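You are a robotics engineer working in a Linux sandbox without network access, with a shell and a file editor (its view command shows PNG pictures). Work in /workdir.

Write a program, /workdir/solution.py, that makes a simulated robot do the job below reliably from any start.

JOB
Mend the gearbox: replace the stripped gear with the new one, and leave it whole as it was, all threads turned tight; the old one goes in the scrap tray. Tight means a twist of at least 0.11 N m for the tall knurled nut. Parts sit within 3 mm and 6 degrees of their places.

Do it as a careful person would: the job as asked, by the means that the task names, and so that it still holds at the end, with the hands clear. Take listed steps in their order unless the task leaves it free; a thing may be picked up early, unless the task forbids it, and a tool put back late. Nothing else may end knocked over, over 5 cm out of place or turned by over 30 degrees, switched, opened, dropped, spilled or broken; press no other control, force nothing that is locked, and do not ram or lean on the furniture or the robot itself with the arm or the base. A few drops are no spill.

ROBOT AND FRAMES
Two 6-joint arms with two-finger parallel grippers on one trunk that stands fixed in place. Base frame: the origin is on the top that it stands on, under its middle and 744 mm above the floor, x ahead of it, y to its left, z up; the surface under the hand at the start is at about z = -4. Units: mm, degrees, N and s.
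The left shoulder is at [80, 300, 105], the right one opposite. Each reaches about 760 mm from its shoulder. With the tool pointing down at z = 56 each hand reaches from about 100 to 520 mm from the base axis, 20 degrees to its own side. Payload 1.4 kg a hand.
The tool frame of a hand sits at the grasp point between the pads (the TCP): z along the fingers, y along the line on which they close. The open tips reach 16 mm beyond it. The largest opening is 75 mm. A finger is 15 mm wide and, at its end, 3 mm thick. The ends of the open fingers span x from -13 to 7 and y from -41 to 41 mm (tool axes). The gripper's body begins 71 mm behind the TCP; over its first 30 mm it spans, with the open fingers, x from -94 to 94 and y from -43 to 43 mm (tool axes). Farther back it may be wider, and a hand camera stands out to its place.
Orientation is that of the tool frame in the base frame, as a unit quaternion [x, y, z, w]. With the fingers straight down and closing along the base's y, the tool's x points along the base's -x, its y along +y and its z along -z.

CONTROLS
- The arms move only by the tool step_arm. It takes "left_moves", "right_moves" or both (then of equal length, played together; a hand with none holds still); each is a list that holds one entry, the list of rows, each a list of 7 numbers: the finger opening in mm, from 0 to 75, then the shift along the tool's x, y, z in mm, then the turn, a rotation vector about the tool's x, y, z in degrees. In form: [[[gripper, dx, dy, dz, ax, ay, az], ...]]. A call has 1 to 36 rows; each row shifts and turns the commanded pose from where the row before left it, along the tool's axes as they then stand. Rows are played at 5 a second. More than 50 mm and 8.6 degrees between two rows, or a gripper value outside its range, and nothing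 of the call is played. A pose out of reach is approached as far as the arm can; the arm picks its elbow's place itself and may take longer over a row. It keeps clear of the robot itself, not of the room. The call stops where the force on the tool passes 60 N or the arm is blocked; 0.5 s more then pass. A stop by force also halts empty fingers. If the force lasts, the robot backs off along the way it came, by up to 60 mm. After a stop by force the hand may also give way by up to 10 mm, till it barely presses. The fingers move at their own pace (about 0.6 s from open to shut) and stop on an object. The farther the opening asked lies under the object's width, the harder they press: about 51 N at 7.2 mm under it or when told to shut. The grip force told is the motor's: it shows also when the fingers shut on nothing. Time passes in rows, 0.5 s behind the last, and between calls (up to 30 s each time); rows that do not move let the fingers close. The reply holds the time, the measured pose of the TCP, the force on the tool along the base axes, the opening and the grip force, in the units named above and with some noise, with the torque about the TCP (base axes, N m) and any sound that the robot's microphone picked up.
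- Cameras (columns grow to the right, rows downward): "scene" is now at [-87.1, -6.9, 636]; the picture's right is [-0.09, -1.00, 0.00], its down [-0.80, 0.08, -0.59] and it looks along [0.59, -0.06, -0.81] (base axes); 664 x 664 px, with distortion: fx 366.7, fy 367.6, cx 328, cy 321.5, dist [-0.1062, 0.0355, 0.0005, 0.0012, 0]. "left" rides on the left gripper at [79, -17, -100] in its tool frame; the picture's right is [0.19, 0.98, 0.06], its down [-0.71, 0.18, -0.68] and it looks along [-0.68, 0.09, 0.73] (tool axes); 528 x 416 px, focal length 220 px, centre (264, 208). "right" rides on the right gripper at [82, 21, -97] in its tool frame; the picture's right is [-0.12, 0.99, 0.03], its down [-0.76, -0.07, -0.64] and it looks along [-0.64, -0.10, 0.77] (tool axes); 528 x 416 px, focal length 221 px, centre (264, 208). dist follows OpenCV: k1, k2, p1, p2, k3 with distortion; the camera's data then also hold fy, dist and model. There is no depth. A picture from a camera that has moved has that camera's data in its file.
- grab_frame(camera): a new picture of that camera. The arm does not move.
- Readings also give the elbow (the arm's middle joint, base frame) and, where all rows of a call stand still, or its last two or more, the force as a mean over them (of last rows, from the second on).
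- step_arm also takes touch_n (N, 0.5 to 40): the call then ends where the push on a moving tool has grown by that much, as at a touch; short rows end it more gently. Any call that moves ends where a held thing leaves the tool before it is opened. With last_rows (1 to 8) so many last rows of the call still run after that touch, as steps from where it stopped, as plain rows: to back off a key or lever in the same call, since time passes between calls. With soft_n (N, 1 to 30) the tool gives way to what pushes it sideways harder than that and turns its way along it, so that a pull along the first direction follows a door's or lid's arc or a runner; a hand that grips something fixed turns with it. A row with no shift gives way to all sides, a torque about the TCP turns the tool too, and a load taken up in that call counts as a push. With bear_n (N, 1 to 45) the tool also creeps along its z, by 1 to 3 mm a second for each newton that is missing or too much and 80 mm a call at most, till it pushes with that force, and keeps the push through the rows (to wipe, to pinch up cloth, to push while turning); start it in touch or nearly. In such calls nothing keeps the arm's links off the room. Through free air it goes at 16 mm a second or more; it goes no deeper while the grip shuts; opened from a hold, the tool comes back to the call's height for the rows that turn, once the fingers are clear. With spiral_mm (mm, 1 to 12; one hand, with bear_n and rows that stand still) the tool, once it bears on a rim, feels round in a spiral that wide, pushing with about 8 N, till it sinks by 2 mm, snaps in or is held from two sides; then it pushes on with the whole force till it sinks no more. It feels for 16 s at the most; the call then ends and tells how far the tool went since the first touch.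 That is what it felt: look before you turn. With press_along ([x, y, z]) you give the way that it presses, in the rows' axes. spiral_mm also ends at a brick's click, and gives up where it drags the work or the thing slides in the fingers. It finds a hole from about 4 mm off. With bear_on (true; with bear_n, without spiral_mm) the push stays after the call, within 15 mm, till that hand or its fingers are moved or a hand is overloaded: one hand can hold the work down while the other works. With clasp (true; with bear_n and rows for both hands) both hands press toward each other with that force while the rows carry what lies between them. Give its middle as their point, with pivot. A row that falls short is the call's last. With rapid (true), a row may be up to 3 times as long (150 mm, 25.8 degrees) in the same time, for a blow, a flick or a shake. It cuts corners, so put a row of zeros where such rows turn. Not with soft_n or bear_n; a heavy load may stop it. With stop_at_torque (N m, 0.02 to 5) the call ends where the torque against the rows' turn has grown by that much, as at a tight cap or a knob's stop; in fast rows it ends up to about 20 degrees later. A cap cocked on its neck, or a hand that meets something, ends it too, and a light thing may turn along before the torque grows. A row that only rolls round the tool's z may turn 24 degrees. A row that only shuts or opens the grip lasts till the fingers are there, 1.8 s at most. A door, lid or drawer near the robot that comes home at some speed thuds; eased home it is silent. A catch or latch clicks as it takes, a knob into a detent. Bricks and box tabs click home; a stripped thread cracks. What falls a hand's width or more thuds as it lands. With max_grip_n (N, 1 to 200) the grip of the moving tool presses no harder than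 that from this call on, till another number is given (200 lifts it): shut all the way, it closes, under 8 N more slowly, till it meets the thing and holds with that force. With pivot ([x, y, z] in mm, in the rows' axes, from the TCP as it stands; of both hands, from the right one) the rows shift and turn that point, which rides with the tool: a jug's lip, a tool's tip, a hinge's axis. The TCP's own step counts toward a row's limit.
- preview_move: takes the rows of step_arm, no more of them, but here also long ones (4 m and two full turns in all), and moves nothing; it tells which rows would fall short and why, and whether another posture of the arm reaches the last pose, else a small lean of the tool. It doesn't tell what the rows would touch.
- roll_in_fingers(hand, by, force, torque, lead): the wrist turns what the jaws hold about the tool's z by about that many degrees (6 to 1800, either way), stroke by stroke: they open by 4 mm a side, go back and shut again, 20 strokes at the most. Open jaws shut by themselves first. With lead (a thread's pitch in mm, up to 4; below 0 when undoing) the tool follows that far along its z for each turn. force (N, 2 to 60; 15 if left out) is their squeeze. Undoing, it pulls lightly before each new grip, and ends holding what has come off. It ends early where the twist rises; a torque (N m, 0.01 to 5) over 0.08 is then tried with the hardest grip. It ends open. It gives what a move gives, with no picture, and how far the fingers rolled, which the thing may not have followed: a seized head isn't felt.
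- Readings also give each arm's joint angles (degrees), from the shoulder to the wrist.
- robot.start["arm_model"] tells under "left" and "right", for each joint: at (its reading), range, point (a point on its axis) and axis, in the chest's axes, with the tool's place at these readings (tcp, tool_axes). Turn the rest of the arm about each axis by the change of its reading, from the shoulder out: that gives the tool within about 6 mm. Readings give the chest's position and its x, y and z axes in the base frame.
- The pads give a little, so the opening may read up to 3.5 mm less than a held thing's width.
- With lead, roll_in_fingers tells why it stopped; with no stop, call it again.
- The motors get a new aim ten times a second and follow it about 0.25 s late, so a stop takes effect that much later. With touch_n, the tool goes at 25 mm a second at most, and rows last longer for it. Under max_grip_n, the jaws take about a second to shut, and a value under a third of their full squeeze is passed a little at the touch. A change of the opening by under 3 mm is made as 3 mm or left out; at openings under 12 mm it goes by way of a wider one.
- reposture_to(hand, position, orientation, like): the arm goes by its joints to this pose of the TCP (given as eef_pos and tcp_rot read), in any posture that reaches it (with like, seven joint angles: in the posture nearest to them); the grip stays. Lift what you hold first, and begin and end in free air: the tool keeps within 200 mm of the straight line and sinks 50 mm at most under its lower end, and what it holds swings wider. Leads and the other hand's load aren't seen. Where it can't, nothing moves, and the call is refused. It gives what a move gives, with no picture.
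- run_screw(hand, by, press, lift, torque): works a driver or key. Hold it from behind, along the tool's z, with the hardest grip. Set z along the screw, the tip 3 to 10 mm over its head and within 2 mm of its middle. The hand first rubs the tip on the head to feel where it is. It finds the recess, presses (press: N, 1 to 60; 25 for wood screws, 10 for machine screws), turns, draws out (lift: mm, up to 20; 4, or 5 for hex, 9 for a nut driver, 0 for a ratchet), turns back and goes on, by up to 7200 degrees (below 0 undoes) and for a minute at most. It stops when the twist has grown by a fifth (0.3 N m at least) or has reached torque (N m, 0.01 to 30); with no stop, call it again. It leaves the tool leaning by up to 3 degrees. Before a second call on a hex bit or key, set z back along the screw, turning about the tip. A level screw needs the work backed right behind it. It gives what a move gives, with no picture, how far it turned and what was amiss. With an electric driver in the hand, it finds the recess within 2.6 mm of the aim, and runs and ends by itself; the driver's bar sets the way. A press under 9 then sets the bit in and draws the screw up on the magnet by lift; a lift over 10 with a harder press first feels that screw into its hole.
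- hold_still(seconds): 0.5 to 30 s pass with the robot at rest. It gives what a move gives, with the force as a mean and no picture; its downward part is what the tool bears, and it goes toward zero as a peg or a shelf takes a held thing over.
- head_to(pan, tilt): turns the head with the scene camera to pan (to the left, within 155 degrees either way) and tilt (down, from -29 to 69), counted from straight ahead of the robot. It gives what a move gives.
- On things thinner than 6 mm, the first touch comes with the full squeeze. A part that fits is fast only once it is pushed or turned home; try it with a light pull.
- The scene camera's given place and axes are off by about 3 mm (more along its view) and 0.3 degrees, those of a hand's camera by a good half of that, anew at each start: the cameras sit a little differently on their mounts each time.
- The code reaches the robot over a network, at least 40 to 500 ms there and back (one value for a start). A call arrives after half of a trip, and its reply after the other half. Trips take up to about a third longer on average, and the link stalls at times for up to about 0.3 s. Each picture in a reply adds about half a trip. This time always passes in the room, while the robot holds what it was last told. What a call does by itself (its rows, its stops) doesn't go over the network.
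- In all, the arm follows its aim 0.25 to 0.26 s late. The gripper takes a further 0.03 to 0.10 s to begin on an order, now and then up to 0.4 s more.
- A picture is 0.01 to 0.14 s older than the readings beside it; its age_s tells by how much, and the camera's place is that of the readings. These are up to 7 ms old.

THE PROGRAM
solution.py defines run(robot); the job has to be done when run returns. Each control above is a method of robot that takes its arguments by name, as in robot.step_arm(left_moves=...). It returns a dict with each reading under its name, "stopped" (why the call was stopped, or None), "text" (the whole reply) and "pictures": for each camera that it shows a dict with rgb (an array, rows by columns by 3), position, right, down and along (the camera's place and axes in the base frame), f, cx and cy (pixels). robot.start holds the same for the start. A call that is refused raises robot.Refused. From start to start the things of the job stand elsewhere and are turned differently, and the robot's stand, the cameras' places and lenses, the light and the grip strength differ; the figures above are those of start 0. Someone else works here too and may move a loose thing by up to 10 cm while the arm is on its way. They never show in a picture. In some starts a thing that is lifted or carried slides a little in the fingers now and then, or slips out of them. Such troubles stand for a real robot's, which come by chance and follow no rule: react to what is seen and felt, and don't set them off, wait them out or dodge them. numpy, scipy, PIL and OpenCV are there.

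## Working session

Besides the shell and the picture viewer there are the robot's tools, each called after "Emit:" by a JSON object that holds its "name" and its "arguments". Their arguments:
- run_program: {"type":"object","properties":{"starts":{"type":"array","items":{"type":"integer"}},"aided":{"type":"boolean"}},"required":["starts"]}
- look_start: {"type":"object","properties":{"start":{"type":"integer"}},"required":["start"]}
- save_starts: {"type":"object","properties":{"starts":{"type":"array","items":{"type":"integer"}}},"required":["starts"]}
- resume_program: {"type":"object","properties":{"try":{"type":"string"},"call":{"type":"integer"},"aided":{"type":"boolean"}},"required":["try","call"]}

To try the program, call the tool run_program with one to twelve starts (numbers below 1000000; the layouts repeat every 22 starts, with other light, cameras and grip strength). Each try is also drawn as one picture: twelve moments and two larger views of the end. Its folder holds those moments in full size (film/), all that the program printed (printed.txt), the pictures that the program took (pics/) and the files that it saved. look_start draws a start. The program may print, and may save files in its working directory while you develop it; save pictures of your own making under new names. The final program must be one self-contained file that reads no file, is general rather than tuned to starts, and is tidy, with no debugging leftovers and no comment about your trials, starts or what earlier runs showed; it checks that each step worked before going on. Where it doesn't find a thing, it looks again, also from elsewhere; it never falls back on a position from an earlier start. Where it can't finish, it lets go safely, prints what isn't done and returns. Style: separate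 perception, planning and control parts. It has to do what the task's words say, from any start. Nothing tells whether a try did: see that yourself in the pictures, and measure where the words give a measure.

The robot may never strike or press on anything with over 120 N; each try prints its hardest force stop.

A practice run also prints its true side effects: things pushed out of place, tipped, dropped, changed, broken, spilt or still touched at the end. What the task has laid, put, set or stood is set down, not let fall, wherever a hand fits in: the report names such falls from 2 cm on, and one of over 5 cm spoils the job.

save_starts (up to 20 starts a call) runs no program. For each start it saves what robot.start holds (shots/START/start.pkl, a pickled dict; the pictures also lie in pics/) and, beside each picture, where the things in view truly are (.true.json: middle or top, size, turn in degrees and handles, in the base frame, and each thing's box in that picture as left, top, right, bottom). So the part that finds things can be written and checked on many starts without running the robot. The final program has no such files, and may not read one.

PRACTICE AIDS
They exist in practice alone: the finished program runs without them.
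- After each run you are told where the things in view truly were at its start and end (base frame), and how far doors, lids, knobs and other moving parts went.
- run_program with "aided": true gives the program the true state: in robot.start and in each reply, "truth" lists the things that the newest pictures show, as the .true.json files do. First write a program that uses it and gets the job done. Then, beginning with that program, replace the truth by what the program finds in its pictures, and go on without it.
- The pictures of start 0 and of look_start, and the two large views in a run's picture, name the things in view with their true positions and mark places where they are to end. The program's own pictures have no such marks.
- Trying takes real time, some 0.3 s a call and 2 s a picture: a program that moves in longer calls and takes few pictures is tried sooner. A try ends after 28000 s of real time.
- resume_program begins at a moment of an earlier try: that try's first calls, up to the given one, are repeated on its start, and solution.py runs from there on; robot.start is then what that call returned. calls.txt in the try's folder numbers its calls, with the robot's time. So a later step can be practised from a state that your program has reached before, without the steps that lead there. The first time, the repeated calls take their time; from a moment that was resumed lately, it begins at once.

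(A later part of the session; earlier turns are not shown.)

Emit:
{"name": "run_program", "arguments": {"starts": [0,12,13,6,8,9,11,15,16,18,19,20], "aided": true}}

```text
start 0: the program ran to its end; ended at 948 s after 750 calls; force stops 0; side effects: none; picture: runs/028_start0/film.png
truly, at the start (base frame, mm): new gear middle [262.0, -15.0, 7.0], turned 78.0 degrees; gearbox lid middle [326.0, 124.0, 75.0], turned -96.0 degrees; tall knurled nut middle [332.0, 169.0, 78.0], turned -96.0 degrees; tall knurled nut middle [321.0, 79.0, 78.0], turned -96.0 degrees; scrap top [388.0, -29.0, 0.0], turned 103.0 degrees; scrap tray middle [388.0, -29.0, 9.0], turned 103.0 degrees; gearbox leaflet middle [614.0, 94.0, 124.0], turned -86.0 degrees
truly, at the end (base frame, mm): gearbox lid middle [326.0, 123.0, 75.0], turned -97.0 degrees; tall knurled nut middle [332.0, 169.0, 78.0], turned -159.0 degrees; tall knurled nut middle [321.0, 79.0, 78.0], turned 130.0 degrees; stripped gear middle [388.0, -29.0, 11.0], turned -168.0 degrees; scrap top [388.0, -29.0, 0.0], turned 103.0 degrees; scrap tray middle [388.0, -29.0, 9.0], turned 103.0 degrees
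Trouble: the held thing left the tool.
Trouble: the held thing left the tool.
The inner nut is tight, at 0.30 N m.
The outer nut is tight, at 0.29 N m.
The gearbox is mended.

start 12: the program ran to its end; ended at 1198 s after 874 calls; force stops 0; side effects: none; picture: runs/028_start12/film.png
truly, at the start (base frame, mm): new gear middle [155.0, -85.0, 7.0], turned -167.0 degrees; gearbox lid middle [321.0, 111.0, 75.0], turned -89.0 degrees; tall knurled nut middle [320.0, 157.0, 78.0], turned -89.0 degrees; tall knurled nut middle [321.0, 66.0, 78.0], turned 13.0 degrees; scrap top [418.0, -108.0, -1.0], turned -88.0 degrees; scrap tray middle [418.0, -108.0, 9.0], turned -88.0 degrees; gearbox leaflet middle [601.0, 163.0, 122.0], turned -84.0 degrees
truly, at the end (base frame, mm): gearbox lid middle [321.0, 111.0, 75.0], turned -89.0 degrees; tall knurled nut middle [320.0, 157.0, 78.0], turned -111.0 degrees; tall knurled nut middle [321.0, 66.0, 78.0], turned -108.0 degrees; stripped gear middle [419.0, -110.0, 11.0], turned -98.0 degrees; scrap top [418.0, -108.0, -1.0], turned -88.0 degrees; scrap tray middle [418.0, -108.0, 9.0], turned -88.0 degrees; gearbox leaflet middle [601.0, 163.0, 122.0], turned -84.0 degrees
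Trouble: the held thing left the tool.
Trouble: the held thing left the tool.
The inner nut is tight, at 0.47 N m.
The outer nut is tight, at 0.54 N m.
The gearbox is mended.

start 13: the program ran to its end; ended at 1162 s after 937 calls; force stops 0; side effects: none; picture: runs/028_start13/film.png
truly, at the start (base frame, mm): new gear middle [134.0, 24.0, 3.0], turned -22.0 degrees; gearbox lid middle [295.0, 27.0, 75.0], turned -87.0 degrees; tall knurled nut middle [293.0, 74.0, 79.0], turned 7.0 degrees; tall knurled nut middle [298.0, -21.0, 78.0], turned 174.0 degrees; scrap top [379.0, -154.0, -5.0], turned -70.0 degrees; scrap tray middle [379.0, -154.0, 4.0], turned -70.0 degrees; gearbox leaflet middle [612.0, -4.0, 122.0], turned -84.0 degrees
truly, at the end (base frame, mm): gearbox lid middle [295.0, 27.0, 75.0], turned -87.0 degrees; tall knurled nut middle [293.0, 74.0, 78.0], turned -23.0 degrees; tall knurled nut middle [298.0, -21.0, 78.0], turned 37.0 degrees; stripped gear middle [379.0, -153.0, 7.0], turned -60.0 degrees; scrap top [379.0, -154.0, -5.0], turned -70.0 degrees; scrap tray middle [379.0, -154.0, 4.0], turned -70.0 degrees
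Trouble: the held thing left the tool.
Trouble: the left hand stopped: stopped in row 19 (left hand): the held thing left the tool; the commanded pose is now the measured one.
The inner nut is tight, at 0.19 N m.
Trouble: the held thing left the tool.
The outer nut is tight, at 0.29 N m.
The gearbox is mended.

start 6: the program ran to its end; ended at 889 s after 692 calls; force stops 0; side effects: none; picture: runs/028_start6/film.png
truly, at the start (base frame, mm): new gear middle [240.0, -34.0, 8.0], turned 72.0 degrees; gearbox lid middle [321.0, 46.0, 77.0], turned -87.0 degrees; tall knurled nut middle [319.0, 92.0, 80.0], turned -87.0 degrees; tall knurled nut middle [323.0, 0.0, 80.0], turned 19.0 degrees; scrap top [427.0, -179.0, 0.0], turned -93.0 degrees; scrap tray middle [427.0, -179.0, 9.0], turned -93.0 degrees; gearbox leaflet middle [577.0, 192.0, 131.0], turned -91.0 degrees
truly, at the end (base frame, mm): gearbox lid middle [321.0, 45.0, 77.0], turned -87.0 degrees; tall knurled nut middle [319.0, 92.0, 80.0], turned -157.0 degrees; tall knurled nut middle [323.0, 0.0, 80.0], turned -137.0 degrees; stripped gear middle [429.0, -182.0, 12.0], turned -132.0 degrees; scrap top [427.0, -179.0, 0.0], turned -93.0 degrees; scrap tray middle [427.0, -179.0, 9.0], turned -93.0 degrees; gearbox leaflet middle [577.0, 192.0, 131.0], turned -91.0 degrees
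Trouble: the held thing left the tool.
Trouble: the held thing left the tool.
The inner nut is tight, at 0.47 N m.
The outer nut is tight, at 0.39 N m.
The gearbox is mended.

start 8: the program ran to its end; ended at 1130 s after 921 calls; force stops 0; side effects: none; picture: runs/028_start8/film.png
truly, at the start (base frame, mm): new gear middle [172.0, -117.0, 2.0], turned -82.0 degrees; gearbox lid middle [255.0, 15.0, 72.0], turned -94.0 degrees; tall knurled nut middle [258.0, 62.0, 75.0], turned -94.0 degrees; tall knurled nut middle [251.0, -31.0, 76.0], turned -153.0 degrees; scrap top [290.0, -179.0, -6.0], turned 18.0 degrees; scrap tray middle [290.0, -179.0, 4.0], turned 18.0 degrees; gearbox leaflet middle [522.0, -49.0, 118.0], turned -103.0 degrees
truly, at the end (base frame, mm): gearbox lid middle [255.0, 16.0, 72.0], turned -94.0 degrees; tall knurled nut middle [258.0, 62.0, 75.0], turned -172.0 degrees; tall knurled nut middle [251.0, -31.0, 75.0], turned -74.0 degrees; stripped gear middle [290.0, -179.0, 6.0], turned 136.0 degrees; scrap top [290.0, -179.0, -6.0], turned 18.0 degrees; scrap tray middle [290.0, -179.0, 4.0], turned 18.0 degrees; gearbox leaflet middle [522.0, -49.0, 118.0], turned -103.0 degrees
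Trouble: the held thing left the tool.
Trouble: the held thing left the tool.
The inner nut is tight, at 0.30 N m.
The outer nut is tight, at 0.31 N m.
The gearbox is mended.

start 9: the program ran to its end; ended at 1254 s after 950 calls; force stops 0; side effects: none; picture: runs/028_start9/film.png
truly, at the start (base frame, mm): new gear middle [225.0, -4.0, 8.0], turned 69.0 degrees; gearbox lid middle [310.0, 70.0, 75.0], turned -96.0 degrees; tall knurled nut middle [315.0, 115.0, 78.0], turned 63.0 degrees; tall knurled nut middle [305.0, 25.0, 78.0], turned -96.0 degrees; scrap top [339.0, -98.0, 0.0], turned 87.0 degrees; scrap tray middle [339.0, -98.0, 10.0], turned 87.0 degrees; gearbox leaflet middle [567.0, 15.0, 134.0], turned -92.0 degrees
truly, at the end (base frame, mm): gearbox lid middle [310.0, 69.0, 75.0], turned -96.0 degrees; tall knurled nut middle [315.0, 115.0, 78.0], turned 101.0 degrees; tall knurled nut middle [305.0, 25.0, 78.0], turned -86.0 degrees; stripped gear middle [340.0, -101.0, 11.0], turned -34.0 degrees; scrap top [339.0, -98.0, 0.0], turned 87.0 degrees; scrap tray middle [339.0, -98.0, 10.0], turned 87.0 degrees
Trouble: the held thing left the tool.
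Trouble: the new gear isn't where it should be.
Trouble: the held thing left the tool.
The inner nut is tight, at 0.45 N m.
The outer nut is tight, at 0.42 N m.
The gearbox is mended.

start 11: the program ran to its end; ended at 918 s after 765 calls; force stops 0; side effects: none; picture: runs/028_start11/film.png
truly, at the start (base frame, mm): new gear middle [209.0, 88.0, 10.0], turned 0.0 degrees; gearbox lid middle [332.0, 87.0, 79.0], turned -94.0 degrees; tall knurled nut middle [335.0, 134.0, 82.0], turned -94.0 degrees; tall knurled nut middle [329.0, 41.0, 84.0], turned 109.0 degrees; scrap top [330.0, -128.0, 2.0], turned -133.0 degrees; scrap tray middle [330.0, -128.0, 12.0], turned -133.0 degrees; gearbox leaflet middle [604.0, -26.0, 135.0], turned -88.0 degrees
truly, at the end (base frame, mm): gearbox lid middle [331.0, 87.0, 79.0], turned -94.0 degrees; tall knurled nut middle [335.0, 134.0, 82.0], turned -70.0 degrees; tall knurled nut middle [329.0, 41.0, 82.0], turned 142.0 degrees; stripped gear middle [331.0, -127.0, 14.0], turned -14.0 degrees; scrap top [330.0, -128.0, 2.0], turned -133.0 degrees; scrap tray middle [330.0, -128.0, 12.0], turned -133.0 degrees
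Trouble: the held thing left the tool.
Trouble: the held thing left the tool.
The inner nut is tight, at 0.51 N m.
The outer nut is tight, at 0.59 N m.
The gearbox is mended.

start 15: the program ran to its end; ended at 502 s after 303 calls; force stops 0; side effects: none; picture: runs/028_start15/film.png
truly, at the start (base frame, mm): new gear middle [167.0, -6.0, 8.0], turned -28.0 degrees; gearbox lid middle [232.0, 113.0, 80.0], turned -85.0 degrees; tall knurled nut middle [228.0, 161.0, 82.0], turned -85.0 degrees; tall knurled nut middle [237.0, 66.0, 82.0], turned -85.0 degrees; scrap top [305.0, -20.0, 0.0], turned -82.0 degrees; gearbox leaflet middle [507.0, 102.0, 125.0], turned -93.0 degrees; scrap tray middle [305.0, -20.0, 9.0], turned -82.0 degrees
truly, at the end (base frame, mm): new gear middle [94.0, 11.0, 8.0], turned -35.0 degrees; gearbox lid middle [82.0, 91.0, 11.0], turned -73.0 degrees; tall knurled nut middle [207.0, 19.0, 10.0], turned 117.0 degrees; tall knurled nut middle [147.0, -71.0, 10.0], turned 108.0 degrees; stripped gear middle [228.0, 124.0, 66.0], turned -85.0 degrees; scrap top [305.0, -20.0, 0.0], turned -82.0 degrees; gearbox leaflet middle [507.0, 102.0, 125.0], turned -93.0 degrees; scrap tray middle [305.0, -20.0, 9.0], turned -82.0 degrees
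Trouble: the held thing left the tool.
Trouble: the right hand fell short of its aim.
Trouble: the right hand fell short of its aim.
Trouble: the right hand fell short of its aim.
Trouble: the right hand fell short of its aim.
Trouble: the right hand fell short of its aim.
Not done: take off the lid, scrap the stripped gear, fit the new gear, fit the lid, screw on the inner nut, screw on the outer nut.

start 16: the program ran to its end; ended at 1497 s after 951 calls; force stops 0; side effects: none; picture: runs/028_start16/film.png
truly, at the start (base frame, mm): new gear middle [180.0, 75.0, 6.0], turned -126.0 degrees; gearbox lid middle [267.0, 126.0, 78.0], turned -85.0 degrees; tall knurled nut middle [262.0, 174.0, 81.0], turned 38.0 degrees; tall knurled nut middle [271.0, 79.0, 81.0], turned -85.0 degrees; scrap top [272.0, -48.0, -2.0], turned -98.0 degrees; gearbox leaflet middle [537.0, 199.0, 118.0], turned -93.0 degrees; scrap tray middle [272.0, -48.0, 8.0], turned -98.0 degrees
truly, at the end (base frame, mm): gearbox lid middle [266.0, 127.0, 78.0], turned -85.0 degrees; tall knurled nut middle [262.0, 174.0, 81.0], turned -170.0 degrees; tall knurled nut middle [271.0, 79.0, 81.0], turned -29.0 degrees; stripped gear middle [275.0, -47.0, 10.0], turned -98.0 degrees; scrap top [272.0, -48.0, -2.0], turned -98.0 degrees; gearbox leaflet middle [537.0, 199.0, 118.0], turned -93.0 degrees; scrap tray middle [272.0, -48.0, 8.0], turned -98.0 degrees
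Trouble: the held thing left the tool.
Trouble: the held thing left the tool.
The inner nut is tight, at 0.30 N m.
The outer nut is tight, at 0.24 N m.
The gearbox is mended.

start 18: the program ran to its end; ended at 1127 s after 843 calls; force stops 0; side effects: none; picture: runs/028_start18/film.png
truly, at the start (base frame, mm): new gear middle [187.0, 34.0, 9.0], turned -142.0 degrees; gearbox lid middle [300.0, 90.0, 76.0], turned -93.0 degrees; tall knurled nut middle [302.0, 135.0, 81.0], turned 176.0 degrees; tall knurled nut middle [297.0, 45.0, 81.0], turned -135.0 degrees; scrap top [286.0, -58.0, 2.0], turned -94.0 degrees; scrap tray middle [286.0, -58.0, 12.0], turned -94.0 degrees; gearbox leaflet middle [545.0, 36.0, 133.0], turned -108.0 degrees
truly, at the end (base frame, mm): gearbox lid middle [299.0, 89.0, 76.0], turned -94.0 degrees; tall knurled nut middle [302.0, 135.0, 79.0], turned -55.0 degrees; tall knurled nut middle [297.0, 45.0, 79.0], turned -53.0 degrees; stripped gear middle [287.0, -59.0, 13.0], turned -136.0 degrees; scrap top [286.0, -58.0, 2.0], turned -94.0 degrees; scrap tray middle [286.0, -58.0, 12.0], turned -94.0 degrees; gearbox leaflet middle [545.0, 36.0, 133.0], turned -108.0 degrees
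Trouble: the held thing left the tool.
Trouble: the held thing left the tool.
The inner nut is tight, at 0.51 N m.
The outer nut is tight, at 0.41 N m.
The gearbox is mended.

start 19: the program ran to its end; ended at 1184 s after 832 calls; force stops 0; side effects: none; picture: runs/028_start19/film.png
truly, at the start (base frame, mm): new gear middle [265.0, 194.0, 4.0], turned 51.0 degrees; gearbox lid middle [251.0, 45.0, 73.0], turned -129.0 degrees; tall knurled nut middle [280.0, 81.0, 77.0], turned -40.0 degrees; tall knurled nut middle [222.0, 10.0, 77.0], turned 72.0 degrees; scrap top [108.0, -126.0, -3.0], turned 82.0 degrees; scrap tray middle [108.0, -126.0, 7.0], turned 82.0 degrees; gearbox leaflet middle [491.0, -81.0, 128.0], turned -138.0 degrees
truly, at the end (base frame, mm): gearbox lid middle [251.0, 46.0, 73.0], turned -129.0 degrees; tall knurled nut middle [187.0, 312.0, 0.0], turned 39.0 degrees; tall knurled nut middle [178.0, -25.0, 6.0], turned -79.0 degrees; stripped gear middle [113.0, -125.0, 8.0], turned -77.0 degrees; scrap top [108.0, -126.0, -3.0], turned 82.0 degrees; scrap tray middle [108.0, -126.0, 7.0], turned 82.0 degrees; gearbox leaflet middle [491.0, -81.0, 128.0], turned -138.0 degrees
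Trouble: the held thing left the tool.
Trouble: no hand gets at the inner nut.
Trouble: the left hand fell short of its aim.
Trouble: the fingers met something on their way to the inner nut.
Trouble: the inner nut isn't where it should be.
Trouble: the left hand fell short of its aim.
Not done: screw on the inner nut, screw on the outer nut.

start 20: the program ran to its end; ended at 919 s after 769 calls; force stops 0; side effects: none; picture: runs/028_start20/film.png
truly, at the start (base frame, mm): new gear middle [414.0, 143.0, 7.0], turned -37.0 degrees; gearbox lid middle [314.0, 29.0, 78.0], turned -84.0 degrees; tall knurled nut middle [309.0, 76.0, 81.0], turned -84.0 degrees; tall knurled nut middle [319.0, -18.0, 81.0], turned -84.0 degrees; scrap top [434.0, -152.0, -1.0], turned -70.0 degrees; scrap tray middle [434.0, -152.0, 8.0], turned -70.0 degrees; gearbox leaflet middle [619.0, 103.0, 127.0], turned -79.0 degrees
truly, at the end (base frame, mm): gearbox lid middle [313.0, 29.0, 78.0], turned -84.0 degrees; tall knurled nut middle [309.0, 76.0, 81.0], turned 141.0 degrees; tall knurled nut middle [319.0, -18.0, 81.0], turned 125.0 degrees; stripped gear middle [436.0, -153.0, 11.0], turned -120.0 degrees; scrap top [434.0, -152.0, -1.0], turned -70.0 degrees; scrap tray middle [434.0, -152.0, 8.0], turned -70.0 degrees
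Trouble: the held thing left the tool.
Trouble: the held thing left the tool.
The inner nut is tight, at 0.37 N m.
The outer nut is tight, at 0.46 N m.
The gearbox is mended.
```

```bash
cd /workdir && grep "leant on" runs/028*/log.txt | cut -c1-200 | head -20; echo; grep -n -A60 "FAULT drop" runs/028_start15/log.txt | cut -c1-230 | head -90
```

```text
72: 237  390s    FAULT drop lid held [ -4.8 -81.2 120. ] tilt 0 | true-est [ 1.1 -0.2  1. ] tilt 0 5 14
73- 238  391s      > heard: thud
74- 240  393s    FAULT now lid held [ -5.6 -81.6 119.9] tilt 0 | true-est [  14.8  -70.1 -104.9] tilt 180
75- 240  393s  !! Trouble: the held thing left the tool.
76- 240  393s  recover
77- 243  397s  take_off lid
78- 251  410s     look 22 left fix [ 1.   0.7 -0.8  0.3 -0.1 -0.1] s 0.985 drift [-0.3 -0.2 -0.3]
79- 253  414s     look 23 left fix [ 0.2 -0.2  0.3  0.2  0.1  0.1] s 0.985 drift [ 0.1  0.  -0.2]
80- 255  417s     look 24 left fix [-0.3 -0.5 -0.3 -0.1  0.  -0.1] s 0.984 drift [ 0.  -0.2 -0.3]
81- 255  417s    look_round [87.9 91.1  5. ] 3 
82- 262  429s      look 25 left NOFIX [ 0.  0. -0.  0. -0. -0.] s 0.984 drift [ 0.2 -0.2 -0.5]
83- 264  433s      look 26 left fix [ 0.3 -0.2  0.2 -0.  -0.1  0. ] s 0.984 drift [-0.2 -0.3 -0.1]
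84- 266  436s      look 27 left fix [ 0.   0.2 -0.3  0.2  0.   0. ] s 0.985 drift [-0.2 -0.1  0.2]
85- 268  441s      look 28 left fix [-1.   0.3 -0.1  0.1  0.1 -0.2] s 0.985 drift [ 0.1 -0.1  0. ]
86- 270  444s      look 29 left fix [ 0.5 -0.2  0.5 -0.1 -0.2  0.1] s 0.986 drift [ 0.   0.2 -0.1]
87- 270  444s     look_round [85.6 88.1 24.2] 5 cpu 1.6
88- 270  444s    _measure lid loose [   8.7 -152.6   15.3] tilt 180 | true-est [ 0.5  0.8 -0.3] tilt 180 cpu 2.1
89- 270  444s   find lid loose [   8.7 -152.6   15.3] tilt 180 | true-est [ 0.5  0.8 -0.3] tilt 180 cpu 10.5
90- 270  444s   find lid loose [   8.7 -152.6   15.3] tilt 180 | true-est [ 0.5  0.8 -0.3] tilt 180 
91- 270  444s   park lid
92- 270  444s     find lid loose [   8.7 -152.6   15.3] tilt 180 | true-est [ 0.5  0.8 -0.3] tilt 180 
93- 271  444s     grasp right lean 180 world 0 roll 18 at [85.1 87.6 24.2] 
94- 277  458s     look 30 right fix [ 11.1 -18.9  -5.3  -4.    0.9  -1.5] s 0.986 drift [ 0.1 -0.3  0.1]
95- 279  461s     look 31 right fix [-2.3  1.3  1.7  0.3  0.6  0.4] s 0.986 drift [-0.4 -0.2 -0.2]
96- 281  463s     look 32 right fix [0.1 0.6 0.2 0.1 0.1 0.1] s 0.986 drift [-0.2 -0.1  0.4]
97- 282  463s     grasp right lean 180 world 0 roll 18 at [85.1 87.6 24.2] 
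98- 283  471s       > right hand out of reach, approached as far as the arm can: row 24 (row 24: the arm would meet the other arm; short by 15.0 mm and 1.0 degrees)
99- 283  471s  !! Trouble: the right hand fell short of its aim.
100- 283  471s  recover
101- 285  473s     > right hand out of reach, approached as far as the arm can: row 2 (row 2: the arm would meet the other arm; short by 5.0 mm and 0.0 degrees)
102- 286  475s  take_off lid
103- 286  475s   find lid loose [   8.7 -152.6   15.3] tilt 180 | true-est [ 0.5  0.8 -0.3] tilt 180 
104- 286  475s   find lid loose [   8.7 -152.6   15.3] tilt 180 | true-est [ 0.5  0.8 -0.3] tilt 180 
105- 286  475s   park lid
106- 286  475s     find lid loose [   8.7 -152.6   15.3] tilt 180 | true-est [ 0.5  0.8 -0.3] tilt 180 
107- 287  475s     grasp right lean 180 world 0 roll 18 at [85.1 87.6 24.2] 
108- 288  478s       > right hand out of reach, approached as far as the arm can: row 5 (row 5: the arm would meet the other arm; short by 7.0 mm and 0.0 degrees)
109- 288  478s  !! Trouble: the right hand fell short of its aim.
110- 288  478s  recover
111- 290  481s  take_off lid
112- 290  481s   find lid loose [   8.7 -152.6   15.3] tilt 180 | true-est [ 0.5  0.8 -0.3] tilt 180 
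113- 290  481s   find lid loose [   8.7 -152.6   15.3] tilt 180 | true-est [ 0.5  0.8 -0.3] tilt 180 
114- 290  481s   park lid
115- 290  481s     find lid loose [   8.7 -152.6   15.3] tilt 180 | true-est [ 0.5  0.8 -0.3] tilt 180 
116- 291  481s     grasp right lean 180 world 0 roll 18 at [85.1 87.6 24.2] 
117- 292  483s       > right hand out of reach, approached as far as the arm can: row 2 (row 2: the arm would meet the other arm; short by 12.0 mm and 1.0 degrees)
118- 292  483s  !! Trouble: the right hand fell short of its aim.
119- 292  483s  recover
120- 294  485s     > right hand out of reach, approached as far as the arm can: row 1 (row 1: the arm would meet the other arm; short by 4.0 mm and 0.0 degrees)
121- 295  487s  take_off lid
122- 295  487s   find lid loose [   8.7 -152.6   15.3] tilt 180 | true-est [ 0.5  0.8 -0.3] tilt 180 
123- 295  487s   find lid loose [   8.7 -152.6   15.3] tilt 180 | true-est [ 0.5  0.8 -0.3] tilt 180 
124- 295  487s   park lid
125- 295  487s     find lid loose [   8.7 -152.6   15.3] tilt 180 | true-est [ 0.5  0.8 -0.3] tilt 180 
126- 296  487s     grasp right lean 180 world 0 roll 18 at [85.1 87.6 24.2] 
127- 297  489s       > right hand out of reach, approached as far as the arm can: row 4 (row 4: the arm would meet the other arm; short by 3.0 mm and 0.0 degrees)
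128- 297  489s  !! Trouble: the right hand fell short of its aim.
129- 297  489s  recover
130- 299  491s     > right hand out of reach, approached as far as the arm can: row 2 (row 2: the arm would meet the other arm; short by 4.0 mm and 0.0 degrees)
131- 300  493s  take_off lid
132- 300  493s   find lid loose [   8.7 -152.6   15.3] tilt 180 | true-est [ 0.5  0.8 -0.3] tilt 180 
```

View /workdir/runs/028_start15/film.png

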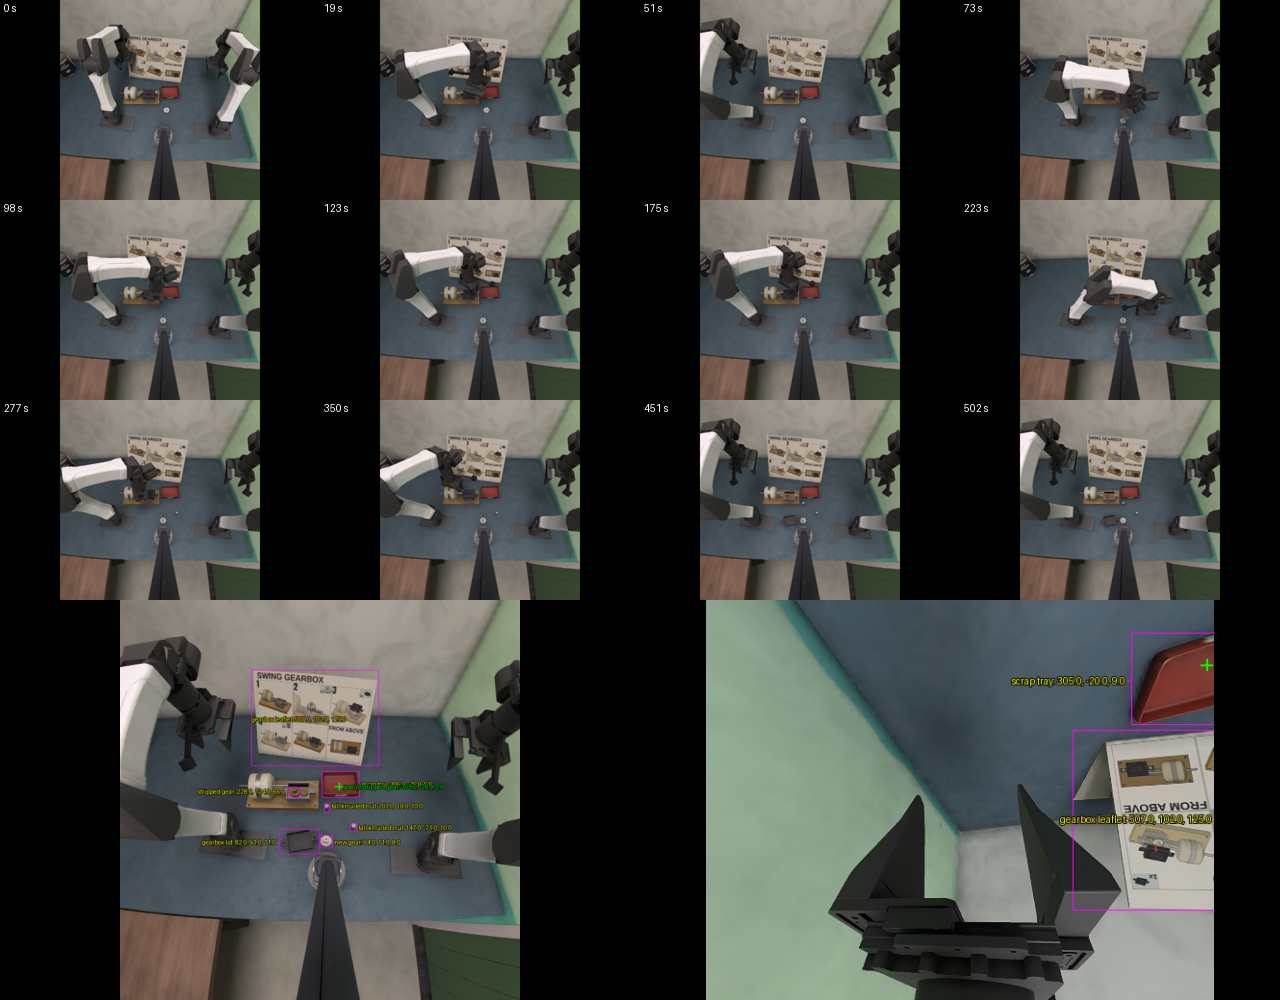

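```bash
cd /workdir && grep -n -A400 "FAULT drop" runs/028_start19/log.txt | grep -v " look [0-9]" | cut -c1-230 | head -90
```

```text
175: 424  602s   FAULT drop inner nut held [-116.3   13.7  130.9] tilt 0 | true-est [-1.  -1.8  3.1] tilt 1 14 21
176- 427  604s   FAULT now inner nut held [-116.    13.7  131.4] tilt 0 | true-est [ 216.6  -26.2 -118.4] tilt 0
177- 427  604s  !! Trouble: the held thing left the tool.
178- 427  604s  recover
179- 430  608s  fit inner nut
183- 442  626s    look_round [188.8 305.6   5. ] 3 
187- 453  644s    look_round [188.8 305.7   5. ] 3 
188- 453  644s    look_round [336.3 121.3  20. ] 0 
192- 462  658s    look_round [252.6  39.8  88.7] 3 
196- 471  670s     look_round [277.4  74.8  84.3] 3 
197- 471  670s    _measure inner nut lost [-116.    13.7  131.4] tilt 0 | true-est [ 216.6  -26.2 -118.4] tilt 0 
201- 480  679s    look_round [232.1 133.6  20. ] 3 
205- 489  692s    look_round [189.7 -37.9  20. ] 3 
206- 489  692s     look_round [225.8   5.3  70.8] 0 
207- 489  692s    _measure inner nut lost [-116.    13.7  131.4] tilt 0 | true-est [ 216.6  -26.2 -118.4] tilt 0 
211- 498  707s    look_round [334.2 -26.3  20. ] 3 cpu 1.1
217- 513  727s     look_round [286.5  75.8  68.2] 5 cpu 1.7
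218- 513  727s    _measure inner nut loose [-43.1   2.4  65.1] tilt 88 | true-est [143.7 -14.9 -52.1] tilt 0 cpu 2.0
219- 513  727s   find inner nut loose [-43.1   2.4  65.1] tilt 88 | true-est [143.7 -14.9 -52.1] tilt 0 cpu 25.5
220- 513  727s    find inner nut loose [-43.1   2.4  65.1] tilt 88 | true-est [143.7 -14.9 -52.1] tilt 0 
221- 513  727s    grasp None cpu 3.4
222- 513  727s  !! Trouble: no hand gets at the inner nut.
223- 513  727s  recover
224- 515  734s  fit inner nut
228- 526  750s    look_round [189.6 305.6   5. ] 3 
232- 537  767s    look_round [189.9 304.3   5. ] 3 
233- 537  767s    look_round [281.6  71.8  20. ] 0 
237- 546  782s    look_round [252.6  39.8  88.8] 3 
241- 555  793s     look_round [277.4  74.8  84.4] 3 
242- 555  793s    _measure inner nut lost [-43.1   2.4  65.1] tilt 88 | true-est [143.7 -14.9 -52.1] tilt 0 
246- 564  802s    look_round [232.1 133.6  20. ] 3 
250- 573  815s    look_round [189.7 -37.9  20. ] 3 
254- 582  830s    look_round [334.2 -26.3  20. ] 3 cpu 1.2
260- 597  849s     look_round [287.   76.1  68.3] 5 cpu 1.6
261- 597  849s    _measure inner nut lost [-43.1   2.4  65.1] tilt 88 | true-est [143.7 -14.9 -52.1] tilt 0 cpu 1.7
265- 606  862s    look_round [416.   74.7  20. ] 3 cpu 1.1
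269- 615  874s    look_round [307.7 226.9  20. ] 3 
272- 623  890s       > left hand out of reach, approached as far as the arm can: row 8 (row 8: the arm would meet the other arm; short by 14.0 mm and 1.0 degrees)
273- 623  890s  !! Trouble: the left hand fell short of its aim.
274- 623  890s  recover
275- 625  893s  fit inner nut
279- 636  912s    look_round [189.8 304.2   5. ] 3 
285- 657  931s     look_round [187.8 305.5  10. ] 5 cpu 1.2
286- 657  931s    _measure inner nut loose [-166.2 -218.2    6.7] tilt 91 | true-est [-0.7  0.7  0.3] tilt 90 cpu 1.6
287- 657  931s   find inner nut loose [-166.2 -218.2    6.7] tilt 91 | true-est [-0.7  0.7  0.3] tilt 90 cpu 5.0
288- 657  931s    find inner nut loose [-166.2 -218.2    6.7] tilt 91 | true-est [-0.7  0.7  0.3] tilt 90 
289- 663  931s    grasp left lean 67 world 27 roll -50 at [179.4 316.2   1.9] cpu 1.0
291- 665  938s       sight inner nut 96 0.68 True [ 0.3  0.6  0.   0.   0.  -1. ]
292- 665  938s    confirm inner nut moved [ 0.3  0.6  0.   0.   0.  -1. ] 
293- 668  944s  !! Trouble: the fingers met something on their way to the inner nut.
294- 668  944s  recover
295- 671  948s  fit inner nut
299- 683  965s    look_round [189.5 305.9   5. ] 3 
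303- 694  983s    look_round [190.2 304.8   5. ] 3 
309- 713 1003s     look_round [184.2 304.8  12.7] 5 cpu 1.2
310- 713 1003s    _measure inner nut loose [-168.5 -217.3    6.5] tilt 91 | true-est [ 1.6 -0.3  0.5] tilt 90 cpu 1.6
311- 713 1003s   find inner nut loose [-168.5 -217.3    6.5] tilt 91 | true-est [ 1.6 -0.3  0.5] tilt 90 cpu 8.2
312- 713 1003s    find inner nut loose [-168.5 -217.3    6.5] tilt 91 | true-est [ 1.6 -0.3  0.5] tilt 90 
313- 714 1003s    grasp left lean 64 world 27 roll -51 at [181.8 317.6   1.7] 
315- 716 1008s       sight inner nut 82 0.51 False [-2.  -2.8 -0.  -0.  -0.  -0.1]
319- 727 1020s     look_round [189.9 307.5  21.5] 3 
320- 727 1020s       sight inner nut 88 0.75 True [-0.8 -1.5 -1.  -0.  -0.   0.3]
321- 727 1020s       sight inner nut 96 0.49 False [ 0.9  2.   6.  -0.  -0.   0.1]
322- 727 1020s       sight inner nut 107 0.39 False [-0.2  0.9  1.8  0.   0.  -0. ]
323- 727 1020s       sight inner nut 88 0.75 True [-0.  -0.  -0.1 -0.  -0.  -0. ]
324- 727 1020s       sight inner nut 96 0.51 False [0.  0.4 0.1 0.  0.  0.1]
325- 727 1020s       sight inner nut 107 0.36 False [ 0.1  1.1  0.3 -0.  -0.  -0. ]
326- 727 1020s  !! Trouble: the inner nut isn't where it should be.
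327- 727 1020s  recover
328- 729 1024s  fit inner nut
332- 740 1039s    look_round [189.7 304.4   5. ] 3 
336- 751 1057s    look_round [189.3 305.8   5. ] 3 
340- 760 1070s    look_round [189.9 307.5  20. ] 3 
344- 769 1083s    look_round [252.6  39.8  88.8] 3 
348- 778 1095s    look_round [232.1 133.6  20. ] 3 
352- 787 1108s    look_round [189.7 -37.9  20. ] 3 
353- 787 1108s     look_round [225.6   5.2  70.4] 0 
354- 787 1108s    _measure inner nut lost [-168.5 -217.3    6.5] tilt 91 | true-est [ 1.6 -0.3  0.5] tilt 90 
358- 796 1124s    look_round [334.2 -26.3  20. ] 3 cpu 1.1
362- 805 1138s    look_round [416.   74.7  20. ] 3 cpu 1.1
366- 814 1152s    look_round [307.7 226.9  20. ] 3 
370- 823 1166s    look_round [ 111.3 -131.9   20. ] 3 
373- 831 1178s       > left hand out of reach, approached as far as the arm can: row 4 (row 4: the arm would meet the other arm; short by 5.0 mm and 15.0 degrees)
374- 831 1178s  !! Trouble: the left hand fell short of its aim.
375- 832 1184s  !! Not done: screw on the inner nut, screw on the outer nut.
376- 832 1184s  real 911 cpu 141
```

View /workdir/runs/028_start19/film.png

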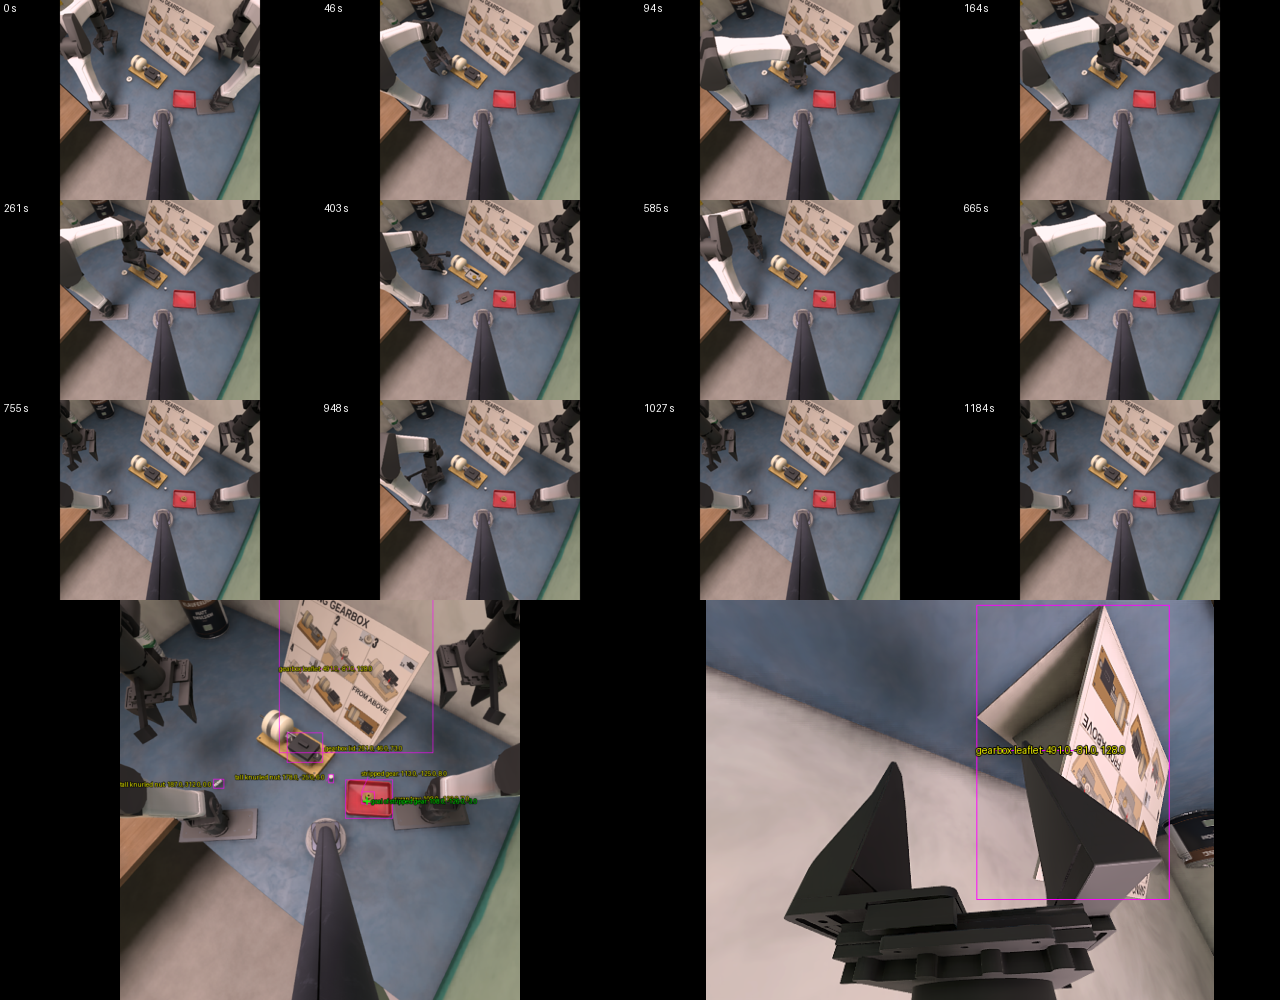

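```bash
cd /workdir && sed -n '180,187p;276,293p;304,319p' runs/028_start19/log.txt | cut -c1-200; cat src/45_parts.py src/55_tracking.py
```

```text
 438  618s     look 41 left fix [ 0.8 -1.2  1.1 -0.3 -0.2 -0.2] s 0.946 drift [ 0.  -0.3  0.1]
 440  622s     look 42 left fix [ 0.3  0.4  0.2  0.1 -0.1 -0. ] s 0.946 drift [-0.1 -0.3  0.1]
 442  626s     look 43 left NOFIX [-0. -0. -0. -0. -0. -0.] s 0.946 drift [ 0.  -0.1  0.4]
 442  626s    look_round [188.8 305.6   5. ] 3 
 449  636s     look 44 left fix [-0.1 -0.2  0.  -0.   0.  -0.1] s 0.946 drift [-0.3 -0.4  0.2]
 451  640s     look 45 left fix [ 0.3  0.4 -0.   0.  -0.   0.1] s 0.946 drift [ 0.1 -0.5  0.2]
 453  644s     look 46 left NOFIX [ 0. -0.  0. -0. -0. -0.] s 0.946 drift [ 0.1 -0.2  0.2]
 453  644s    look_round [188.8 305.7   5. ] 3 
 632  904s     look 101 left fix [ 0.8 -0.8  1.  -0.2 -0.2 -0. ] s 0.948 drift [ 0.  -0.5 -0. ]
 634  908s     look 102 left fix [-0.2 -0.2  0.8 -0.1 -0.1 -0.1] s 0.948 drift [-0.  -0.2 -0.1]
 636  912s     look 103 left NOFIX [-0.  0. -0.  0.  0. -0.] s 0.948 drift [ 0.1 -0.1  0.2]
 636  912s    look_round [189.8 304.2   5. ] 3 
 649  921s      look 104 left NOFIX [-0.  0. -0.  0.  0. -0.] s 0.948 drift [-0.  -0.2  0.4]
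 651  923s      look 105 left NOFIX [-0.  0. -0.  0.  0.  0.] s 0.948 drift [-0.2 -0.3  0. ]
 653  926s      look 106 left fix [ 0.9 -0.  -0.5 -0.   0.1  0.1] s 0.948 drift [0.3 0.6 0. ]
 655  929s      look 107 left NOFIX [ 0.  0.  0.  0. -0.  0.] s 0.948 drift [-0.2  0.2  0.2]
 657  931s      look 108 left NOFIX [-0.  0.  0.  0. -0.  0.] s 0.948 drift [-0.2 -0.6  0. ]
 657  931s     look_round [187.8 305.5  10. ] 5 cpu 1.2
 657  931s    _measure inner nut loose [-166.2 -218.2    6.7] tilt 91 | true-est [-0.7  0.7  0.3] tilt 90 cpu 1.6
 657  931s   find inner nut loose [-166.2 -218.2    6.7] tilt 91 | true-est [-0.7  0.7  0.3] tilt 90 cpu 5.0
 657  931s    find inner nut loose [-166.2 -218.2    6.7] tilt 91 | true-est [-0.7  0.7  0.3] tilt 90 
 663  931s    grasp left lean 67 world 27 roll -50 at [179.4 316.2   1.9] cpu 1.0
 665  938s     look 109 left NOFIX [-0. -0. -0. -0.  0. -0.] s 0.948 drift [-0.3 -0.4  0.1]
 665  938s       sight inner nut 96 0.68 True [ 0.3  0.6  0.   0.   0.  -1. ]
 665  938s    confirm inner nut moved [ 0.3  0.6  0.   0.   0.  -1. ] 
 668  944s  !! Trouble: the fingers met something on their way to the inner nut.
 705  991s      look 116 left NOFIX [ 0. -0. -0. -0. -0. -0.] s 0.948 drift [0.  0.2 0.4]
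 707  995s      look 117 left NOFIX [-0.  0.  0. -0. -0. -0.] s 0.948 drift [ 0.2 -0.6  0.2]
 709  998s      look 118 left fix [ 0.7  0.1 -0.2 -0.  -0.   0.1] s 0.948 drift [-0.1 -0.3  0.1]
 711 1001s      look 119 left NOFIX [-0. -0.  0.  0. -0.  0.] s 0.948 drift [ 0.  -0.1 -0.2]
 713 1003s      look 120 left NOFIX [-0. -0.  0.  0. -0. -0.] s 0.948 drift [-0.3 -0.  -0.1]
 713 1003s     look_round [184.2 304.8  12.7] 5 cpu 1.2
 713 1003s    _measure inner nut loose [-168.5 -217.3    6.5] tilt 91 | true-est [ 1.6 -0.3  0.5] tilt 90 cpu 1.6
 713 1003s   find inner nut loose [-168.5 -217.3    6.5] tilt 91 | true-est [ 1.6 -0.3  0.5] tilt 90 cpu 8.2
 713 1003s    find inner nut loose [-168.5 -217.3    6.5] tilt 91 | true-est [ 1.6 -0.3  0.5] tilt 90 
 714 1003s    grasp left lean 64 world 27 roll -51 at [181.8 317.6   1.7] 
 716 1008s     look 121 left NOFIX [-0.  0. -0.  0.  0. -0.] s 0.948 drift [-0.1 -0.2  0. ]
 716 1008s       sight inner nut 82 0.51 False [-2.  -2.8 -0.  -0.  -0.  -0.1]
 723 1012s      look 122 left NOFIX [-0. -0. -0.  0. -0. -0.] s 0.948 drift [-0.3 -0.4 -0. ]
 725 1016s      look 123 left fix [-0.2 -0.4 -0.  -0.   0.  -0.2] s 0.948 drift [-0.  -0.4  0.1]
 727 1020s      look 124 left NOFIX [-0.  0. -0.  0.  0. -0.] s 0.948 drift [0.  0.2 0.2]
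 727 1020s     look_round [189.9 307.5  21.5] 3 
# =====================================================================================
# Perception: the parts
# =====================================================================================


def doubt_of(level_mm, height_mm, tilt_degrees, yaw_degrees):
    return np.diag([level_mm, level_mm, height_mm, tilt_degrees, tilt_degrees, yaw_degrees]) ** 2.0


VIEW_DOUBT = doubt_of(0.6, 0.6, 0.4, 0.4)  # between the pictures of one hand
BORNE_OUT = 0.5  # how well several pictures have to agree with a pose


class Sighting:
    """A part's pose as one picture shows it, from a guess with some doubt about its bulk."""

    def __init__(self, picture, part, guess, doubt, tries=450):
        screens = part.bench.things(part) + picture.hands

        def outline_at(moved):
            return Outline(picture, [part.body(moved @ guess)], screens, 0.6)

        pivot = part.centre(guess)
        spread = np.linalg.cholesky(doubt + 1e-6 * np.eye(6))
        motion, self.outline, covariance = locate(picture, outline_at, pivot, spread, tries)
        self.pose = about(pivot, motion) @ guess
        self.doubt = covariance
        self.shown = len(self.outline) >= 30
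        self.agreement = self.outline.agreement(part.tolerance) * min(1, len(self.outline) / 40)
        self.good = self.shown and self.agreement > 0.55 and self._coloured(picture, part, screens)

    def _coloured(self, picture, part, screens):
        centre = part.centre(self.pose)
        points = centre + 0.65 * (part.body(self.pose).hull - centre)
        points = points[picture.shows(picture.project(points))]
        for body in screens:
            points = points[~body.hides(picture.pose.p, points, 0.6)]
        colours = picture.sample(picture.project(points), picture.rgb)
        return len(points) < 8 or part.has_colour(np.median(colours, 0).astype(float))


def triangulate(pictures, part, pose, doubt):
    """A part's pose from several pictures, and how well they all bear it out, from 0 to 1."""
    drift = np.minimum(VIEW_DOUBT, doubt)
    for picture in pictures:
        seen = Sighting(picture, part, pose, doubt)
        if seen.good:
            pose, doubt = seen.pose, seen.doubt + drift
    checks = [Sighting(picture, part, pose, VIEW_DOUBT, tries=0) for picture in pictures]
    if sum(seen.good for seen in checks) < 2:
        return pose, 0.0
    agreements = [seen.agreement for seen in checks if seen.shown]
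    return pose, 0.75 * np.mean(agreements) + 0.25 * min(agreements)


def resting_attitudes(part):
    def yaws(tilt):
        if part.round and tilt % 180 == 0:
            return [0]
        return range(0, 180, 10) if tilt % 90 == 0 else range(0, 360, 20)
    return [turn(Z * yaw) @ turn(X * tilt) for tilt in part.rests for yaw in yaws(tilt)]


def guess_poses(picture, part, around, radius):
    """Poses at which a part may lie near a point, as far as the edges of one picture tell."""
    bench, eye = part.bench, picture.pose.p
    pixels = np.mgrid[6:picture.size[0] - 6:3, 6:picture.size[1] - 6:3].reshape(2, -1).T
    ground = picture.on_level(pixels, bench.table)
    share = np.min([body.entry(eye, ground) for body in bench.things(part)], 0)
    ground = eye + (ground - eye) * share[:, None]
    ground = ground[(level_distance(ground, around) < radius)
                    & (bench.floor_plan.from_strange(ground) > -25)]
    for body in picture.hands:
        ground = ground[~body.hides(eye, ground, 2)]
    pivot, body = part.centre(Pose()), part.body(Pose())

    def places_for(attitude):
        rise = -((body.hull - pivot) @ attitude[2]).min()
        return ground + (eye - ground) * rise / (eye[2] - ground[:, 2:])

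    return scan(picture, body, resting_attitudes(part), pivot, places_for, 2, 9)


def spot_part(pictures, part, around, radius):
    """The pose of a part near a point, where several pictures agree on one; else None."""
    bench, found = part.bench, [(BORNE_OUT, None)]
    others = bench.things(part)
    if level_distance(part.seat.p, around) < radius:
        pose, merit = triangulate(pictures, part, part.seat, doubt_of(1, 4, 2, 1))
        found.append((merit + 0.1, pose))
    for index, picture in enumerate(pictures):
        for guess in guess_poses(picture, part, around, radius):
            apart = min(body.gap_to(part.body(guess), 5) for body in others) > 4
            doubt = doubt_of(3, 2, 2, 8) if apart else doubt_of(4, 6, 10, 8)
            if Sighting(picture, part, guess, doubt).good:
                pose, merit = triangulate(pictures[index:] + pictures[:index], part, guess, doubt)
                if bench.has_room_for(part, pose):
                    found.append((merit - 0.08 * (not apart), pose))
    return max(found, key=lambda entry: entry[0])[1]


def signs_of_bore(picture, nut, pose):
    """Above zero if a picture speaks for a nut's bore being at its underside, else below.

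    The bore shows as a spot, dark or glinting, in the middle of an end; the top is plain."""
    pose = Sighting(picture, nut, pose, VIEW_DOUBT, tries=0).pose
    eye = pose.inv(picture.pose.p) / nut.bench.scale
    end, sign = (Z * NUT_HEIGHT, -1) if eye[2] > nut.middle else (Z * 0, 1)
    near, across = level(heading(eye)), level(heading(eye) + 90)
    points = pose(nut.bench.scale * np.array(
        [[end + a * near + b * across for b in (-4.2, 0, 4.2)] for a in (-1.5, -0.5, 0.5, 1.5)]))
    facing, pixels = -sign * unit(eye - end)[2], picture.project(points)
    if facing < 0.27 or not picture.shows(pixels).all() or any(
            body.hides(picture.pose.p, points[0]).any()
            for body in nut.bench.things(nut) + picture.hands):
        return 0.0
    spot = np.abs(np.log(picture.sample(pixels).mean(2)) @ [-1, 2, -1]).max()
    return sign * facing * (min(spot, 0.3) - 0.15)


def measure_part(pictures, part, guess):
    """Just how a part lies, and which way up, from close pictures; None if they don't show it."""
    guesses = [guess]
    if isinstance(part, Gear) and tilt_of(guess) > 90:  # its disc alone fits either way up
        guesses.append(part.turned_over(guess))
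    pose, merit = max((triangulate(pictures, part, pose, doubt_of(2, 2, 4, 4)) for pose in guesses),
                      key=lambda entry: entry[1])
    if merit < BORNE_OUT or not part.bench.has_room_for(part, pose):
        return None
    if isinstance(part, Nut) and sum(signs_of_bore(one, part, pose) for one in pictures) < 0:
        pose = part.turned_over(pose)
    elif not part.round and (pose.R @ X) @ (part.pose.R @ X) < 0:
        pose = pose @ upright((0, 0, 0), 180)
    if tilt_of(pose) < 6:
        pose = about(part.centre(pose), np.r_[0, 0, 0, turn_vector(swing(pose.R @ Z, Z))]) @ pose
    height = part.body(pose).hull[:, 2].min() - part.bench.table
    if abs(height) < 7:
        pose = pose.shifted(-Z * height / 2)
    return triangulate(pictures, part, pose, doubt_of(1, 0.1, 0.1, 1))[0]


def shows_tray(picture, bench, screens):
    """Whether the tray's floor is red all over, as far as it shows where it is thought to be."""
    corners = bench.tray.shapes[0].hull[:8]
    spread = np.mgrid[-1:1:9j, -1:1:9j].reshape(2, -1).T * (corners[:, :2].max(0) - 22)
    points = bench.tray.pose(np.c_[spread, np.full(len(spread), TRAY_FLOOR + 2)])
    points = points[picture.shows(picture.project(points))]
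    for body in screens + picture.hands:
        points = points[~body.hides(picture.pose.p, points, 3)]
    colours = picture.sample(picture.project(points), picture.rgb).astype(float)
    return len(points) > 10 and np.mean(colours[:, 0] > 1.3 * colours[:, 1]) > 0.9
# =====================================================================================
# Perception: what a hand's camera tells of the hand
# =====================================================================================


def calibrate_mount(picture, estimate, opening):
    """Correct the camera's place on the hand by the fingers, which have to be wide open."""
    picture.pose = mount = estimate.mount()
    body, pivot = Body(fingers(opening) + PALM), np.zeros(3)
    motion, outline, doubt = locate(picture, lambda moved: Outline(picture, [body.at(moved)]),
                                    pivot, np.diag([2, 2, 2, 0.05, 0.05, 0.05]), 600, slack=2)
    if outline.agreement() > 0.4:
        seen = mount.inv @ about(pivot, motion)
        estimate.observe(lambda state: Pose().change_to(estimate.mount(state) @ seen),
                         doubt + doubt_of(0.2, 0.2, 9, 9))


def track_gearbox(picture, estimate, joints, bench):
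    """Correct the hand's pose, and the gearbox's size, by where the picture shows the gearbox."""
    tool, mount, origin = estimate.true_tool(joints), estimate.mount(), bench.gearbox.p
    picture.pose = tool @ mount
    marks = [bench.frame] + ([bench.lid.body()] if bench.lid.state == SEATED else [])
    screens = picture.hands + [bench.tray] + [
        part.body() for part in bench.parts
        if part.state != LOST and (part is not bench.lid or part.state != SEATED)]

    def apparent_tool(state):
        camera = estimate.true_tool(joints, state) @ estimate.mount(state)
        size = 1 + state[estimate.SIZE] / 100
        return Pose(camera.R, origin + (camera.p - origin) / size) @ mount.inv

    def outline_at(moved):
        return Outline(picture, [body.at(moved @ body.pose) for body in marks], screens)

    if len(outline_at(Pose())) < 100:
        return False
    doubt = estimate.doubt(lambda state: tool.change_to(apparent_tool(state)))
    spread = np.linalg.cholesky(doubt + doubt_of(1, 1, 0.3, 0.3))
    motion, outline, doubt = locate(picture, outline_at, tool.p, spread, 1500, slack=4)
    if outline.agreement() < 0.5:
        return False
    seen = about(tool.p, motion).inv @ tool
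    estimate.observe(lambda state: seen.change_to(apparent_tool(state)),
                     2 * doubt + doubt_of(0.12, 0.12, 0.06, 0.06))
    bench.scale *= 1 + estimate.state[estimate.SIZE] / 100
    estimate.state[estimate.SIZE] = 0
    return True
```

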